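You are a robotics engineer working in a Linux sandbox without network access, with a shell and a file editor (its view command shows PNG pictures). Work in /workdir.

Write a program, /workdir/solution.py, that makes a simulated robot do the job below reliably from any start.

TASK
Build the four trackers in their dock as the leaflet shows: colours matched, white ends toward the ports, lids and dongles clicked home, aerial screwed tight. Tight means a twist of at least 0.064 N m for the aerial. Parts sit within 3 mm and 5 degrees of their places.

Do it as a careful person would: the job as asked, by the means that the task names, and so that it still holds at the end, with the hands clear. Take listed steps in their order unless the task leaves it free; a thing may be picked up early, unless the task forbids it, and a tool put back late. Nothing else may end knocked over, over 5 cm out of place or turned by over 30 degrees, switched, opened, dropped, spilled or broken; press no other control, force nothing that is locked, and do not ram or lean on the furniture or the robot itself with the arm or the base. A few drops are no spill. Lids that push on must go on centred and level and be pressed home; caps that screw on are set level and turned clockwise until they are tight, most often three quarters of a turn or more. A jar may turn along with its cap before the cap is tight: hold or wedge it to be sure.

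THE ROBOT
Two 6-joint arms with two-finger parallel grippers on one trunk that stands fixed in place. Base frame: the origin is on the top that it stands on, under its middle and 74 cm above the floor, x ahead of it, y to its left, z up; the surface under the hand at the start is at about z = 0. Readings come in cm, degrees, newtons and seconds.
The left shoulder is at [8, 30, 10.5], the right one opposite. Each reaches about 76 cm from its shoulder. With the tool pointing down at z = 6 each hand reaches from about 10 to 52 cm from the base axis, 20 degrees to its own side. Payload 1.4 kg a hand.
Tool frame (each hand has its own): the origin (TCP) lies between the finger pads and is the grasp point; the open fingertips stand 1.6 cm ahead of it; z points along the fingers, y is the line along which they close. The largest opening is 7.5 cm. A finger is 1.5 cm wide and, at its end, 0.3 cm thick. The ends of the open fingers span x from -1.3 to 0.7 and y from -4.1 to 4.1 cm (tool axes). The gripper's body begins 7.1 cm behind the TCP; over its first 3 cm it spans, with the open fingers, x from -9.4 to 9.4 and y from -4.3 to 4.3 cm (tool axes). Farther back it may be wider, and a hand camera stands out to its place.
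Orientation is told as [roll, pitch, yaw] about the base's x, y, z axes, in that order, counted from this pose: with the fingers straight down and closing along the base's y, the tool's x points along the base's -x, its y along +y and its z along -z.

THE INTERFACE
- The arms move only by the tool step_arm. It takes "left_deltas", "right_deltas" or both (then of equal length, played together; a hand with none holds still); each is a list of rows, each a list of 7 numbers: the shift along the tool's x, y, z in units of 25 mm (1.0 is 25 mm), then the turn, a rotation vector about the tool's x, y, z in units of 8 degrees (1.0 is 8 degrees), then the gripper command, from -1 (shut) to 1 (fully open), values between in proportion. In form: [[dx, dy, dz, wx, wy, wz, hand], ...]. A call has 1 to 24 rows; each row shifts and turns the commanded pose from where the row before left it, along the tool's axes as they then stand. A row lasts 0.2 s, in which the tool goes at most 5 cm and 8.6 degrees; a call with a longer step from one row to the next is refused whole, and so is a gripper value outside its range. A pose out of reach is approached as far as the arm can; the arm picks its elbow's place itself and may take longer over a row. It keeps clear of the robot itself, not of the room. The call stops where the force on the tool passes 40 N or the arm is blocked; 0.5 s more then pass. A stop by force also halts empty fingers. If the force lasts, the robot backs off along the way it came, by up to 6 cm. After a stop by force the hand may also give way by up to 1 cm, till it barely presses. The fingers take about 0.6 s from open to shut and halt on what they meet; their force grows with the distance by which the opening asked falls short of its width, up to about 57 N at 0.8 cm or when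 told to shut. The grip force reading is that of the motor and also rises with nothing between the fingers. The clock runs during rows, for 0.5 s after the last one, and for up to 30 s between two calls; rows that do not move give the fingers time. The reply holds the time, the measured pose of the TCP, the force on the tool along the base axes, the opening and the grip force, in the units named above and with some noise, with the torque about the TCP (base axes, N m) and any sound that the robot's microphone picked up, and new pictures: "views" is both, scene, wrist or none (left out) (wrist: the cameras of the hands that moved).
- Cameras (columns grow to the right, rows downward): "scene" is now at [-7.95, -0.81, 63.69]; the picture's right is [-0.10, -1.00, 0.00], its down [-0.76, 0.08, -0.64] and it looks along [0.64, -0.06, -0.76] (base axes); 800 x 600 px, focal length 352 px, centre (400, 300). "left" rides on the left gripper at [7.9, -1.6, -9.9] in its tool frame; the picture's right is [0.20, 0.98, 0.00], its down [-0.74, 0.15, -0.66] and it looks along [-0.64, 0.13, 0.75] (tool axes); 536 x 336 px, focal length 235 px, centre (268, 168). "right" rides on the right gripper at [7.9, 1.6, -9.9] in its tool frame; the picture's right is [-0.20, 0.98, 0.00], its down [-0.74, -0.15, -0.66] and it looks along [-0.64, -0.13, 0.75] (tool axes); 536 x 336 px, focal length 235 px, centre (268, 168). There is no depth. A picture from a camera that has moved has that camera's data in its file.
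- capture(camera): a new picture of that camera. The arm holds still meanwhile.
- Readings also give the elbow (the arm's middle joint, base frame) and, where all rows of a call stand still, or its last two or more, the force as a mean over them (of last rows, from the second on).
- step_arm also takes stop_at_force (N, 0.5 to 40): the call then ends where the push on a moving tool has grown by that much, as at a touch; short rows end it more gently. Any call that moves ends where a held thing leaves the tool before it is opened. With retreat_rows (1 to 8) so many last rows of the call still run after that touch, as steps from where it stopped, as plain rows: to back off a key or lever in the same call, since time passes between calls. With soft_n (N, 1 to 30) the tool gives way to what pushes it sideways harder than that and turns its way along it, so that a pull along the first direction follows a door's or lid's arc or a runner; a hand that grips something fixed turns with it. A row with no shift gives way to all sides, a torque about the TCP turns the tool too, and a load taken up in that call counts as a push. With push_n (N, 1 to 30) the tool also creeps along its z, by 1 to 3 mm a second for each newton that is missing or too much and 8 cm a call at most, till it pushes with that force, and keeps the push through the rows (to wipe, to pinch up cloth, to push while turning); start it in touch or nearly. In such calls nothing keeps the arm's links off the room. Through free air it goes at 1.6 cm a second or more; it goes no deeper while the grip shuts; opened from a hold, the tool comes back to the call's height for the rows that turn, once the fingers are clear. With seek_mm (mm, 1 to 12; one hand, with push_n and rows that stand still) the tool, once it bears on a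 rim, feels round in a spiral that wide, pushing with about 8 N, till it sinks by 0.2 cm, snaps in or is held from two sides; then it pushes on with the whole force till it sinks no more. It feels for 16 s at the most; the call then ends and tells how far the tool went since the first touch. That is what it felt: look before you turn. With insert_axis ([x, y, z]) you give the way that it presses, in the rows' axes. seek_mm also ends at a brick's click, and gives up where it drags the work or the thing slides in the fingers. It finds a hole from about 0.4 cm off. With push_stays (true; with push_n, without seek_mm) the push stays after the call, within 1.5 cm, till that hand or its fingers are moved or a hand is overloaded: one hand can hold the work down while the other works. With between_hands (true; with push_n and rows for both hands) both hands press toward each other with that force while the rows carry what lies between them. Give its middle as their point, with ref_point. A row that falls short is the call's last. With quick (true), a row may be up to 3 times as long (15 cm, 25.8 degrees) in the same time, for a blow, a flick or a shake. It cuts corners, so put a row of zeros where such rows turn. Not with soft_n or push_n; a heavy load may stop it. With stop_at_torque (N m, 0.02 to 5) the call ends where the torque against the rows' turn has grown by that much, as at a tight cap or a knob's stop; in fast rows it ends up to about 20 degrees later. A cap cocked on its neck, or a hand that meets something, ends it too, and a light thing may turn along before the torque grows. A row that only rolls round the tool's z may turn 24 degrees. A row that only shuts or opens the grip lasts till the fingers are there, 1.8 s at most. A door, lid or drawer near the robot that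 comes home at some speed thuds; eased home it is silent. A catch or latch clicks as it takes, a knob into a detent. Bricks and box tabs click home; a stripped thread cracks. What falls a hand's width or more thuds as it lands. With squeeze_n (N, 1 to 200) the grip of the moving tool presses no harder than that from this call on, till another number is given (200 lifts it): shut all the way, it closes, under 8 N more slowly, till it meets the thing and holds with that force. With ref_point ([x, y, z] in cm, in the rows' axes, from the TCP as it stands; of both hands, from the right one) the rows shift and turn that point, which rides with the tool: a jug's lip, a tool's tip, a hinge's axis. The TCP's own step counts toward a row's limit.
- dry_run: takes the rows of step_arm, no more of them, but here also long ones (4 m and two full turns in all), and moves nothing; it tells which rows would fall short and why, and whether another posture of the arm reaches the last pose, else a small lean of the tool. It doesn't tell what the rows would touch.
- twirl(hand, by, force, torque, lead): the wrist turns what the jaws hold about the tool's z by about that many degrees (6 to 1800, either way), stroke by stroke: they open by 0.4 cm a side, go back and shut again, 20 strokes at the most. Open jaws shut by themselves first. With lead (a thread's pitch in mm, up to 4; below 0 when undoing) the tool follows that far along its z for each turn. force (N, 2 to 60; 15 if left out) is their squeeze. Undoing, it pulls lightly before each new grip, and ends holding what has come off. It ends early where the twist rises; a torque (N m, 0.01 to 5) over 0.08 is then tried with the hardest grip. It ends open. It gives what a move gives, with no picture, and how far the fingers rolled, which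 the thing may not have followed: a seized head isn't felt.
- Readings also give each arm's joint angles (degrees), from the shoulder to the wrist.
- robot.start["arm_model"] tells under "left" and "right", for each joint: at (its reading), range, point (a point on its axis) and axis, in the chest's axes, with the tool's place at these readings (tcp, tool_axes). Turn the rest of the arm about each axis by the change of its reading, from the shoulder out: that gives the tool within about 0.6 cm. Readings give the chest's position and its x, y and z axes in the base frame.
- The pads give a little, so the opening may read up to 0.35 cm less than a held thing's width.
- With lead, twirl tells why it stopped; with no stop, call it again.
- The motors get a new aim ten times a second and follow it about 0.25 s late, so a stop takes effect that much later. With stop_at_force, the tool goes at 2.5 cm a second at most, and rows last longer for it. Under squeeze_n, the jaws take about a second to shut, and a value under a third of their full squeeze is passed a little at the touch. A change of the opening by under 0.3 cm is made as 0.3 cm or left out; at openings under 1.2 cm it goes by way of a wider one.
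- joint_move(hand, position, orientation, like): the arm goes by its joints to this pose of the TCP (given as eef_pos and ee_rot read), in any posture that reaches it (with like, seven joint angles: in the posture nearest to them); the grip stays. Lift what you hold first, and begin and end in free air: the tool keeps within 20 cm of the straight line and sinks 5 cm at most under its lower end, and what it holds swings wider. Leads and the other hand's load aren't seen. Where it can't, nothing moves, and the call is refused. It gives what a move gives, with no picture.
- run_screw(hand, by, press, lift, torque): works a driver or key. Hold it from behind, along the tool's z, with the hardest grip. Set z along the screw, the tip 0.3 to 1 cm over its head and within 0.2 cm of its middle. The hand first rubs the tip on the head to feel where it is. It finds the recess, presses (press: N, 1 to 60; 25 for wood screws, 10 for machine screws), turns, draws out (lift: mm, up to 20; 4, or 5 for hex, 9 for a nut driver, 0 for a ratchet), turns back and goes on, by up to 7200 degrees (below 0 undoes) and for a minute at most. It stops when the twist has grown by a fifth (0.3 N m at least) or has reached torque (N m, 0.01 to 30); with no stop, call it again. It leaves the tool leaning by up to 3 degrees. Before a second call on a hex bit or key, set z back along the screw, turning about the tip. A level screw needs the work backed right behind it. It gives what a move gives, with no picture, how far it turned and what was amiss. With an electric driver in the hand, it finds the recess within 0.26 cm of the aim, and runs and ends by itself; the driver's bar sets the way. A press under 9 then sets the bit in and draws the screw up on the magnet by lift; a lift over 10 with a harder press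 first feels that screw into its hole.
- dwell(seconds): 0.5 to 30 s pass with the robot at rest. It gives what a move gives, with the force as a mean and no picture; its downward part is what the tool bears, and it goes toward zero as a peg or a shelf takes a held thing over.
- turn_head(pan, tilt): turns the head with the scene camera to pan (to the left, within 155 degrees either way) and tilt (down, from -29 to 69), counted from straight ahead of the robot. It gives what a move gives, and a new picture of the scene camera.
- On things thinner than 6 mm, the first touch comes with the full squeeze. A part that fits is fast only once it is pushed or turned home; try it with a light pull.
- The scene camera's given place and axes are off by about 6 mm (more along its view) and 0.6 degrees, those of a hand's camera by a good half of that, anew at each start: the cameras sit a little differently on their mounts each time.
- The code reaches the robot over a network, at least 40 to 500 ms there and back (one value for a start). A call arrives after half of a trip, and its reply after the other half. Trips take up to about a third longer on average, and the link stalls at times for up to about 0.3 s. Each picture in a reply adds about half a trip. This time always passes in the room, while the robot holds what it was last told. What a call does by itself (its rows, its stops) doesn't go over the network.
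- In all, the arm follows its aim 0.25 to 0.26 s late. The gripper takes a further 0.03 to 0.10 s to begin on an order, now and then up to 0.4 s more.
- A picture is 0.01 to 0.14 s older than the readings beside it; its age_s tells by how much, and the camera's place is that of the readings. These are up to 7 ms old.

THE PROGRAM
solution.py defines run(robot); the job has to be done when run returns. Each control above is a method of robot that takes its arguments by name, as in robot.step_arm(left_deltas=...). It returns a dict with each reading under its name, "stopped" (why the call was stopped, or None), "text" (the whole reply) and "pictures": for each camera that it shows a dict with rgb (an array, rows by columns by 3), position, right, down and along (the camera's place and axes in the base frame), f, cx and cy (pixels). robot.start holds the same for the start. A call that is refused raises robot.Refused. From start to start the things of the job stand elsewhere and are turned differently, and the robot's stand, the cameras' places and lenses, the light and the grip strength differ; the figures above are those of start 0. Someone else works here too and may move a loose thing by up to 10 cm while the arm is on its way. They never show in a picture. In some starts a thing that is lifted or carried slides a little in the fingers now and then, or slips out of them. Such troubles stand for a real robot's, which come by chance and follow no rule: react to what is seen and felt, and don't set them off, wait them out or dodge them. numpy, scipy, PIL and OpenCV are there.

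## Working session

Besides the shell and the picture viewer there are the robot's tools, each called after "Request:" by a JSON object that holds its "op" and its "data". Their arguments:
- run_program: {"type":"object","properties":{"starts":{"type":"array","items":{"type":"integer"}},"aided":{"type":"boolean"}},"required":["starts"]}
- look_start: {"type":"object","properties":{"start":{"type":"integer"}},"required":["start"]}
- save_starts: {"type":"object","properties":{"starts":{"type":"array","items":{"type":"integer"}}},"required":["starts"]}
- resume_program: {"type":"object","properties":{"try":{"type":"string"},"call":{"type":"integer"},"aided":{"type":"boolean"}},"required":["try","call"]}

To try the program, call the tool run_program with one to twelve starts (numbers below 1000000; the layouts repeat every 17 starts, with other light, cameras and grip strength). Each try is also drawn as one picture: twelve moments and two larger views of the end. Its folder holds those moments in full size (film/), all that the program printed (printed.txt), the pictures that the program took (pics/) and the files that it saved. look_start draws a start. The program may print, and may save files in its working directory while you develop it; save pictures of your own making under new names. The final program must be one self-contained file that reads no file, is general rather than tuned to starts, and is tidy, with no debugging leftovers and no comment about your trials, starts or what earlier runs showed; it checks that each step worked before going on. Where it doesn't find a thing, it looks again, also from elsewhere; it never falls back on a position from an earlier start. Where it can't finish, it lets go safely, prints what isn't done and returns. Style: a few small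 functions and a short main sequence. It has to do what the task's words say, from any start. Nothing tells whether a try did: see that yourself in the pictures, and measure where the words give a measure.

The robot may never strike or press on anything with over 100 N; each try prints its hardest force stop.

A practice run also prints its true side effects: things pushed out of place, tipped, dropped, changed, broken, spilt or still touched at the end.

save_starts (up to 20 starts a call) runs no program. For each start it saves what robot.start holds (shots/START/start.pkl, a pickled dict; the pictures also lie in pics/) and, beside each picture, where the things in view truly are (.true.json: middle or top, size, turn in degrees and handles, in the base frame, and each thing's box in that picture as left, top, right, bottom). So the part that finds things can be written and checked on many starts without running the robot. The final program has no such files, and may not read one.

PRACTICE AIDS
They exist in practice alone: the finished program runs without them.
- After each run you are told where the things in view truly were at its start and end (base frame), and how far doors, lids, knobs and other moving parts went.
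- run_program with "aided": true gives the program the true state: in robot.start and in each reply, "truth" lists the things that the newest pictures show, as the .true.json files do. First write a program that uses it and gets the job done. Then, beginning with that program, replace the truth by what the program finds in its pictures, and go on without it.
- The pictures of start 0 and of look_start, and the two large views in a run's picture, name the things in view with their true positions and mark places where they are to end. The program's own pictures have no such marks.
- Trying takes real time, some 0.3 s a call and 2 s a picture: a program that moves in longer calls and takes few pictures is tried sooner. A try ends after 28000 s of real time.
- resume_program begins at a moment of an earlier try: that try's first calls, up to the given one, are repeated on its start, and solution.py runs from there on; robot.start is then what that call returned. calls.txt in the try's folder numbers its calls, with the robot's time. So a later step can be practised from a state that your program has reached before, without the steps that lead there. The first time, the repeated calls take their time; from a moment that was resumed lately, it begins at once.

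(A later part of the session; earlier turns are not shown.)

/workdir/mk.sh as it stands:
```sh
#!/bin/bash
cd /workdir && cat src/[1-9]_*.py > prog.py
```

Request:
{"op": "run_program", "data": {"starts": [324,329,325,319,320,334], "aided": true}}

```text
start 324: the program ran to its end; ended at 2243 s after 676 calls; force stops 0; side effects: none; picture: runs/086_start324/film.png
truly, at the start (base frame, cm): charging dock middle [22.2, -8.9, 1.8], turned 170.0 degrees; red tracker shell middle [54.4, 41.6, 1.0], turned -157.0 degrees; battery middle [34.2, 36.0, 0.8], turned -62.0 degrees; yellow tracker shell middle [19.8, 27.1, 1.0], turned -114.0 degrees; battery middle [20.9, 18.6, 0.8], turned -157.0 degrees; green tracker shell middle [12.2, 6.7, 1.0], turned 64.0 degrees; battery middle [26.2, 11.5, 0.8], turned 133.0 degrees; blue tracker shell middle [35.7, 5.6, 1.0], turned -55.0 degrees; battery middle [33.9, 27.1, 0.8], turned -3.0 degrees; tracker lid middle [44.8, -6.9, 0.7], turned 114.0 degrees; red dongle middle [45.7, -22.6, 0.6], turned 63.0 degrees; tracker lid middle [22.7, -29.9, 0.7], turned 110.0 degrees; yellow dongle middle [49.7, -34.8, 0.6], turned -80.0 degrees; tracker lid middle [43.4, -15.4, 0.7], turned -45.0 degrees; green dongle middle [47.4, -29.6, 0.6], turned -100.0 degrees; tracker lid middle [60.2, -29.1, 0.7], turned 122.0 degrees
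truly, at the end (base frame, cm): charging dock middle [22.2, -8.9, 1.8], turned 170.0 degrees; red tracker shell middle [32.9, -8.6, 3.0], turned 170.0 degrees; yellow tracker shell middle [26.1, -7.4, 3.0], turned 170.0 degrees; green tracker shell middle [19.2, -6.2, 3.0], turned 170.0 degrees; blue tracker shell middle [12.2, -4.9, 3.0], turned 170.0 degrees; tracker lid middle [26.1, -7.4, 4.3], turned 170.0 degrees; red dongle middle [31.8, -15.1, 3.8], turned 170.0 degrees; tracker lid middle [19.2, -6.2, 4.3], turned 170.0 degrees; yellow dongle middle [25.0, -13.9, 3.8], turned -10.0 degrees; tracker lid middle [12.2, -4.9, 4.3], turned 170.0 degrees; green dongle middle [18.0, -12.7, 3.8], turned -10.0 degrees; tracker lid middle [32.9, -8.6, 4.3], turned -10.0 degrees; blue dongle middle [11.1, -11.5, 3.8], turned -10.0 degrees; aerial middle [21.5, -13.3, 6.9], turned -99.0 degrees; dongle holder middle [35.1, -41.1, 0.9], turned -75.0 degrees
205 Trying again: it has slipped from the fingers.
228 Trying again: the dock is not where it was.
334 Trying again: the dock is not where it was.
409 Trying again: it has slipped from the fingers.
604 Trying again: the dock is not where it was.
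676 All four trackers are built.
calls 676 fitted 17 real 1411s

start 329: the program ran to its end; ended at 2703 s after 786 calls; force stops 0; side effects: none; picture: runs/086_start329/film.png
truly, at the start (base frame, cm): charging dock middle [32.5, -21.6, 1.8], turned -92.0 degrees; red tracker shell middle [19.3, -26.5, 1.0], turned 9.0 degrees; battery middle [21.4, -11.5, 0.8], turned 46.0 degrees; yellow tracker shell middle [30.8, 32.0, 1.0], turned -11.0 degrees; battery middle [16.8, 1.8, 0.8], turned -45.0 degrees; green tracker shell middle [48.2, 13.5, 1.0], turned -180.0 degrees; battery middle [31.9, 7.8, 0.8], turned -115.0 degrees; blue tracker shell middle [41.2, 1.6, 1.0], turned -102.0 degrees; battery middle [36.3, 15.8, 0.8], turned -67.0 degrees; tracker lid middle [33.9, -49.5, 0.7], turned 10.0 degrees; red dongle middle [31.4, -40.4, 0.6], turned 136.0 degrees; tracker lid middle [17.8, -42.9, 0.7], turned 82.0 degrees; yellow dongle middle [47.2, -24.5, 0.6], turned 76.0 degrees; tracker lid middle [46.3, -13.9, 0.7], turned -38.0 degrees; green dongle middle [50.8, -48.8, 0.6], turned 97.0 degrees; tracker lid middle [43.1, -41.6, 0.7], turned -39.0 degrees
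truly, at the end (base frame, cm): charging dock middle [31.1, -18.8, 1.8], turned -92.0 degrees; red tracker shell middle [29.4, -8.3, 3.0], turned -92.0 degrees; yellow tracker shell middle [29.1, -15.3, 3.0], turned -92.0 degrees; green tracker shell middle [28.8, -22.3, 3.0], turned -92.0 degrees; blue tracker shell middle [28.6, -29.2, 3.0], turned -92.0 degrees; tracker lid middle [28.8, -22.3, 4.3], turned -92.0 degrees; red dongle middle [35.8, -8.5, 3.8], turned 88.0 degrees; tracker lid middle [28.6, -29.2, 4.3], turned 88.0 degrees; yellow dongle middle [35.6, -15.5, 3.8], turned -92.0 degrees; tracker lid middle [29.4, -8.3, 4.3], turned 88.0 degrees; green dongle middle [35.4, -22.5, 3.8], turned -92.0 degrees; tracker lid middle [29.1, -15.3, 4.3], turned 88.0 degrees; blue dongle middle [35.2, -29.5, 3.8], turned 88.0 degrees; aerial middle [35.5, -19.0, 6.9], turned -137.0 degrees
22 Trying again: the left hand cannot see the dock.
189 Trying again: it does not go in.
285 Trying again: it does not go in.
340 Trying again: it does not go in.
378 Trying again: the dock is not where it was.
490 Trying again: the dock is not where it was.
718 Trying again: the dock is not where it was.
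786 All four trackers are built.
calls 786 fitted 17 real 1613s

start 325: the program ran to its end; ended at 2102 s after 634 calls; force stops 0; side effects: none; picture: runs/086_start325/film.png
truly, at the start (base frame, cm): charging dock middle [37.2, 30.4, 1.8], turned -93.0 degrees; red tracker shell middle [19.9, 33.7, 1.0], turned 80.0 degrees; battery middle [26.4, 44.8, 0.8], turned -172.0 degrees; yellow tracker shell middle [21.8, 68.1, 1.0], turned 107.0 degrees; battery middle [31.5, 53.3, 0.8], turned 86.0 degrees; green tracker shell middle [38.2, 52.1, 1.0], turned 4.0 degrees; battery middle [22.8, 57.6, 0.8], turned 124.0 degrees; blue tracker shell middle [19.4, 44.7, 1.0], turned 156.0 degrees; battery middle [56.0, 43.9, 0.8], turned -121.0 degrees; tracker lid middle [48.8, -21.8, 0.7], turned 78.0 degrees; red dongle middle [36.1, -6.8, 0.6], turned -50.0 degrees; tracker lid middle [31.8, 0.6, 0.7], turned -76.0 degrees; yellow dongle middle [6.2, 7.0, 0.6], turned 37.0 degrees; tracker lid middle [31.8, 9.3, 0.7], turned -152.0 degrees; green dongle middle [13.3, -3.3, 0.6], turned 101.0 degrees; tracker lid middle [40.0, 2.8, 0.7], turned 91.0 degrees
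truly, at the end (base frame, cm): charging dock middle [37.2, 30.4, 1.8], turned -93.0 degrees; red tracker shell middle [35.5, 41.1, 3.0], turned -93.0 degrees; yellow tracker shell middle [35.2, 34.1, 3.0], turned -93.0 degrees; green tracker shell middle [34.9, 27.1, 3.0], turned -93.0 degrees; blue tracker shell middle [34.6, 20.1, 3.0], turned -93.0 degrees; tracker lid middle [35.5, 41.1, 4.3], turned -93.0 degrees; red dongle middle [42.1, 40.7, 3.8], turned -93.0 degrees; tracker lid middle [34.6, 20.1, 4.3], turned -93.0 degrees; yellow dongle middle [41.8, 33.7, 3.8], turned -92.0 degrees; tracker lid middle [34.9, 27.1, 4.3], turned 88.0 degrees; green dongle middle [41.4, 26.7, 3.8], turned 87.0 degrees; tracker lid middle [35.2, 34.1, 4.3], turned 87.0 degrees; blue dongle middle [41.1, 19.8, 3.8], turned -93.0 degrees; aerial middle [41.6, 30.2, 6.9], turned -47.0 degrees; dongle holder middle [28.1, -23.7, 0.9], turned -100.0 degrees
208 Trying again: the dock is not where it was.
252 Trying again: it is not under the hand.
345 Trying again: the dock is not where it was.
570 Trying again: the dock is not where it was.
634 All four trackers are built.
calls 634 fitted 17 real 1336s

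start 319: the program ran to its end; ended at 1961 s after 625 calls; force stops 0; side effects: none; picture: runs/086_start319/film.png
truly, at the start (base frame, cm): charging dock middle [17.9, -14.5, 1.8], turned -180.0 degrees; red tracker shell middle [25.7, -3.4, 1.0], turned -92.0 degrees; battery middle [46.8, 16.3, 0.8], turned 40.0 degrees; yellow tracker shell middle [47.4, 27.9, 1.0], turned 61.0 degrees; battery middle [25.6, 11.3, 0.8], turned 93.0 degrees; green tracker shell middle [14.2, 14.2, 1.0], turned 98.0 degrees; battery middle [29.0, 4.1, 0.8], turned 167.0 degrees; blue tracker shell middle [52.1, 8.6, 1.0], turned 91.0 degrees; battery middle [43.6, -15.2, 0.8], turned -89.0 degrees; tracker lid middle [47.5, -62.3, 0.7], turned 58.0 degrees; red dongle middle [44.2, -29.0, 0.6], turned -83.0 degrees; tracker lid middle [31.5, -31.3, 0.7], turned -177.0 degrees; yellow dongle middle [24.6, -58.0, 0.6], turned -120.0 degrees; tracker lid middle [45.0, -21.7, 0.7], turned -81.0 degrees; green dongle middle [47.9, -48.4, 0.6], turned 117.0 degrees; tracker lid middle [32.0, -47.0, 0.7], turned -65.0 degrees
truly, at the end (base frame, cm): charging dock middle [18.0, -12.6, 1.8], turned -180.0 degrees; red tracker shell middle [28.4, -10.4, 3.0], turned -180.0 degrees; yellow tracker shell middle [21.5, -10.4, 3.0], turned -180.0 degrees; green tracker shell middle [14.4, -10.4, 3.0], turned -180.0 degrees; blue tracker shell middle [7.5, -10.5, 3.0], turned -180.0 degrees; tracker lid middle [28.4, -10.4, 4.3], turned 180.0 degrees; red dongle middle [28.4, -17.0, 3.8], turned 0.0 degrees; tracker lid middle [7.5, -10.5, 4.3], turned -180.0 degrees; yellow dongle middle [21.5, -17.0, 3.8], turned 0.0 degrees; tracker lid middle [14.4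, -10.4, 4.3], turned 0.0 degrees; green dongle middle [14.4, -17.0, 3.8], turned 1.0 degrees; tracker lid middle [21.5, -10.4, 4.3], turned 0.0 degrees; blue dongle middle [7.5, -17.0, 3.8], turned -180.0 degrees; aerial middle [18.0, -17.0, 6.9], turned -89.0 degrees; leaflet middle [62.0, -22.4, 13.3], turned -89.0 degrees
199 Trying again: the dock is not where it was.
316 Trying again: the dock is not where it was.
553 Trying again: the dock is not where it was.
625 All four trackers are built.
calls 625 fitted 17 real 1248s

start 320: the program ran to its end; ended at 2008 s after 624 calls; force stops 0; side effects: none; picture: runs/086_start320/film.png
truly, at the start (base frame, cm): charging dock middle [39.0, -14.9, 1.8], turned -101.0 degrees; red tracker shell middle [35.1, 25.1, 1.0], turned 82.0 degrees; battery middle [30.4, 8.7, 0.8], turned 149.0 degrees; yellow tracker shell middle [9.2, 10.6, 1.0], turned 155.0 degrees; battery middle [18.8, -8.8, 0.8], turned 143.0 degrees; green tracker shell middle [39.4, 10.0, 1.0], turned 121.0 degrees; battery middle [47.8, 10.0, 0.8], turned 67.0 degrees; blue tracker shell middle [21.4, 0.0, 1.0], turned -88.0 degrees; battery middle [10.5, 3.6, 0.8], turned 100.0 degrees; tracker lid middle [50.8, -58.4, 0.7], turned 18.0 degrees; red dongle middle [37.3, -41.1, 0.6], turned 173.0 degrees; tracker lid middle [21.7, -21.0, 0.7], turned 150.0 degrees; yellow dongle middle [42.2, -47.7, 0.6], turned -13.0 degrees; tracker lid middle [42.7, -40.3, 0.7], turned -172.0 degrees; tracker lid middle [41.2, -70.0, 0.7], turned 21.0 degrees; blue dongle middle [28.6, -44.7, 0.6], turned 8.0 degrees
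truly, at the end (base frame, cm): charging dock middle [39.0, -14.9, 1.8], turned -101.0 degrees; red tracker shell middle [38.8, -4.2, 3.0], turned -101.0 degrees; yellow tracker shell middle [37.5, -11.1, 3.0], turned -101.0 degrees; green tracker shell middle [36.2, -18.0, 3.0], turned -101.0 degrees; blue tracker shell middle [34.8, -24.8, 3.0], turned -101.0 degrees; tracker lid middle [38.8, -4.2, 4.3], turned 79.0 degrees; red dongle middle [45.3, -5.5, 3.8], turned -101.0 degrees; tracker lid middle [34.8, -24.8, 4.3], turned 79.0 degrees; yellow dongle middle [44.0, -12.3, 3.8], turned -101.0 degrees; tracker lid middle [36.2, -18.0, 4.3], turned -101.0 degrees; green dongle middle [42.7, -19.2, 3.8], turned 79.0 degrees; tracker lid middle [37.5, -11.1, 4.3], turned -101.0 degrees; blue dongle middle [41.3, -26.0, 3.8], turned 79.0 degrees; aerial middle [43.3, -15.7, 6.9], turned 82.0 degrees; leaflet middle [61.5, -20.0, 13.3], turned -90.0 degrees
67 Trying again: it has slipped from the fingers.
206 Trying again: the dock is not where it was.
341 Trying again: the dock is not where it was.
547 Trying again: the dock is not where it was.
624 All four trackers are built.
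calls 624 fitted 17 real 1229s

start 334: the program ran to its end; ended at 2154 s after 630 calls; force stops 0; side effects: none; picture: runs/086_start334/film.png
truly, at the start (base frame, cm): charging dock middle [27.5, 25.0, 1.8], turned -5.0 degrees; red tracker shell middle [27.4, 4.9, 1.0], turned 19.0 degrees; yellow tracker shell middle [17.9, 54.0, 1.0], turned -128.0 degrees; battery middle [36.5, 40.6, 0.8], turned -55.0 degrees; green tracker shell middle [49.5, 54.4, 1.0], turned -63.0 degrees; battery middle [17.6, 69.0, 0.8], turned 61.0 degrees; blue tracker shell middle [27.8, 44.5, 1.0], turned 168.0 degrees; battery middle [32.1, 64.3, 0.8], turned 50.0 degrees; tracker lid middle [40.2, -9.2, 0.7], turned -72.0 degrees; red dongle middle [13.4, -13.7, 0.6], turned 138.0 degrees; tracker lid middle [51.0, -30.4, 0.7], turned -4.0 degrees; yellow dongle middle [16.2, 6.6, 0.6], turned -14.0 degrees; tracker lid middle [44.4, 7.0, 0.7], turned 140.0 degrees; green dongle middle [18.1, -4.3, 0.6], turned -26.0 degrees; tracker lid middle [61.2, -16.3, 0.7], turned -102.0 degrees; blue dongle middle [11.2, 2.6, 0.6], turned -171.0 degrees
truly, at the end (base frame, cm): charging dock middle [27.5, 25.0, 1.8], turned -5.0 degrees; red tracker shell middle [16.9, 23.8, 3.0], turned -5.0 degrees; yellow tracker shell middle [23.8, 23.2, 3.0], turned -5.0 degrees; green tracker shell middle [30.9, 22.5, 3.0], turned -5.0 degrees; blue tracker shell middle [37.7, 21.9, 3.0], turned -5.0 degrees; tracker lid middle [23.8, 23.2, 4.3], turned -5.0 degrees; red dongle middle [17.4, 30.3, 3.9], turned -5.0 degrees; tracker lid middle [37.7, 21.9, 4.3], turned -5.0 degrees; yellow dongle middle [24.4, 29.7, 3.8], turned 175.0 degrees; tracker lid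 middle [16.9, 23.8, 4.3], turned -5.0 degrees; green dongle middle [31.4, 29.1, 3.8], turned 175.0 degrees; tracker lid middle [30.9, 22.5, 4.3], turned -5.0 degrees; blue dongle middle [38.3, 28.5, 3.8], turned 174.0 degrees; aerial middle [27.9, 29.4, 6.9], turned 132.0 degrees; dongle holder middle [35.2, -18.9, 0.9], turned -92.0 degrees; spirit level middle [20.5, -50.5, 0.9], turned 7.0 degrees
217 Trying again: the dock is not where it was.
330 Trying again: the dock is not where it was.
567 Trying again: the dock is not where it was.
630 All four trackers are built.
calls 630 fitted 17 real 1329s
```

```bash
cd /workdir && cp -r src src_086 && ./mk.sh && awk 'length>120' prog.py | wc -l && wc -l prog.py && ls
```

```text
0
2190 prog.py
Ts.pkl
__pycache__
a.txt
aer.pkl
an.sh
arm.py
b.txt
bund.py
cal1.pkl
cal9.pkl
chk.py
dbg.py
dev.py
dev2.py
dev_solution.py
dh.py
ds.py
ds2.py
e.py
e1.py
e2.py
e3.py
e4.py
e5.py
e6.py
e7.py
e8.py
e9.py
ed.py
end082.txt
endpics.py
ex.py
ex2.py
fake.py
fi.py
fn.sh
geo.py
inj_solution.py
kin.py
la.py
lay.py
m.py
mk.sh
mont.py
o.txt
off.py
parts.py
pics
prog.py
res.sh
runs
sab_solution.py
shots
sm.py
solution.py
src
src_044
src_055
src_057
src_059
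src_060
src_067
src_079
src_080
src_081
src_086
start0
state1.pkl
t1.py
t10.py
t11.py
t12.py
t13.py
t14.py
t15.py
t16.py
t17.py
t18.py
t19.py
t2.py
t20.py
t21.py
t22.py
t23.py
t24.py
t25.py
t26.py
t27.py
t28.py
t29.py
t3.py
t30.py
t31.py
t32.py
t33.py
t34.py
t35.py
t36.py
t37.py
t38.py
t39.py
t4.py
t40.py
t41.py
t42.py
t5.py
t50.py
t51.py
t52.py
t53.py
t54.py
t55.py
t56.py
t57.py
t58.py
t59.py
t6.py
t60.py
t61.py
t62.py
t63.py
t64.py
t65.py
t66.py
t7.py
t8.py
t9.py
tb.py
tb2.py
tb3.py
tc.py
td1.py
td2.py
td3.py
tg.py
tp1.py
tp2.py
tp3.py
tp4.py
tv1.py
tv2.py
tv3.py
tv4.py
tv5.py
tv6.py
tw1.py
tw2.py
tw3.py
tw4.py
v
vis.py
z1.py
z2.py
z3.py
z4.py
z5.py
z6.py
z7.py
z8.py
z9.py
```

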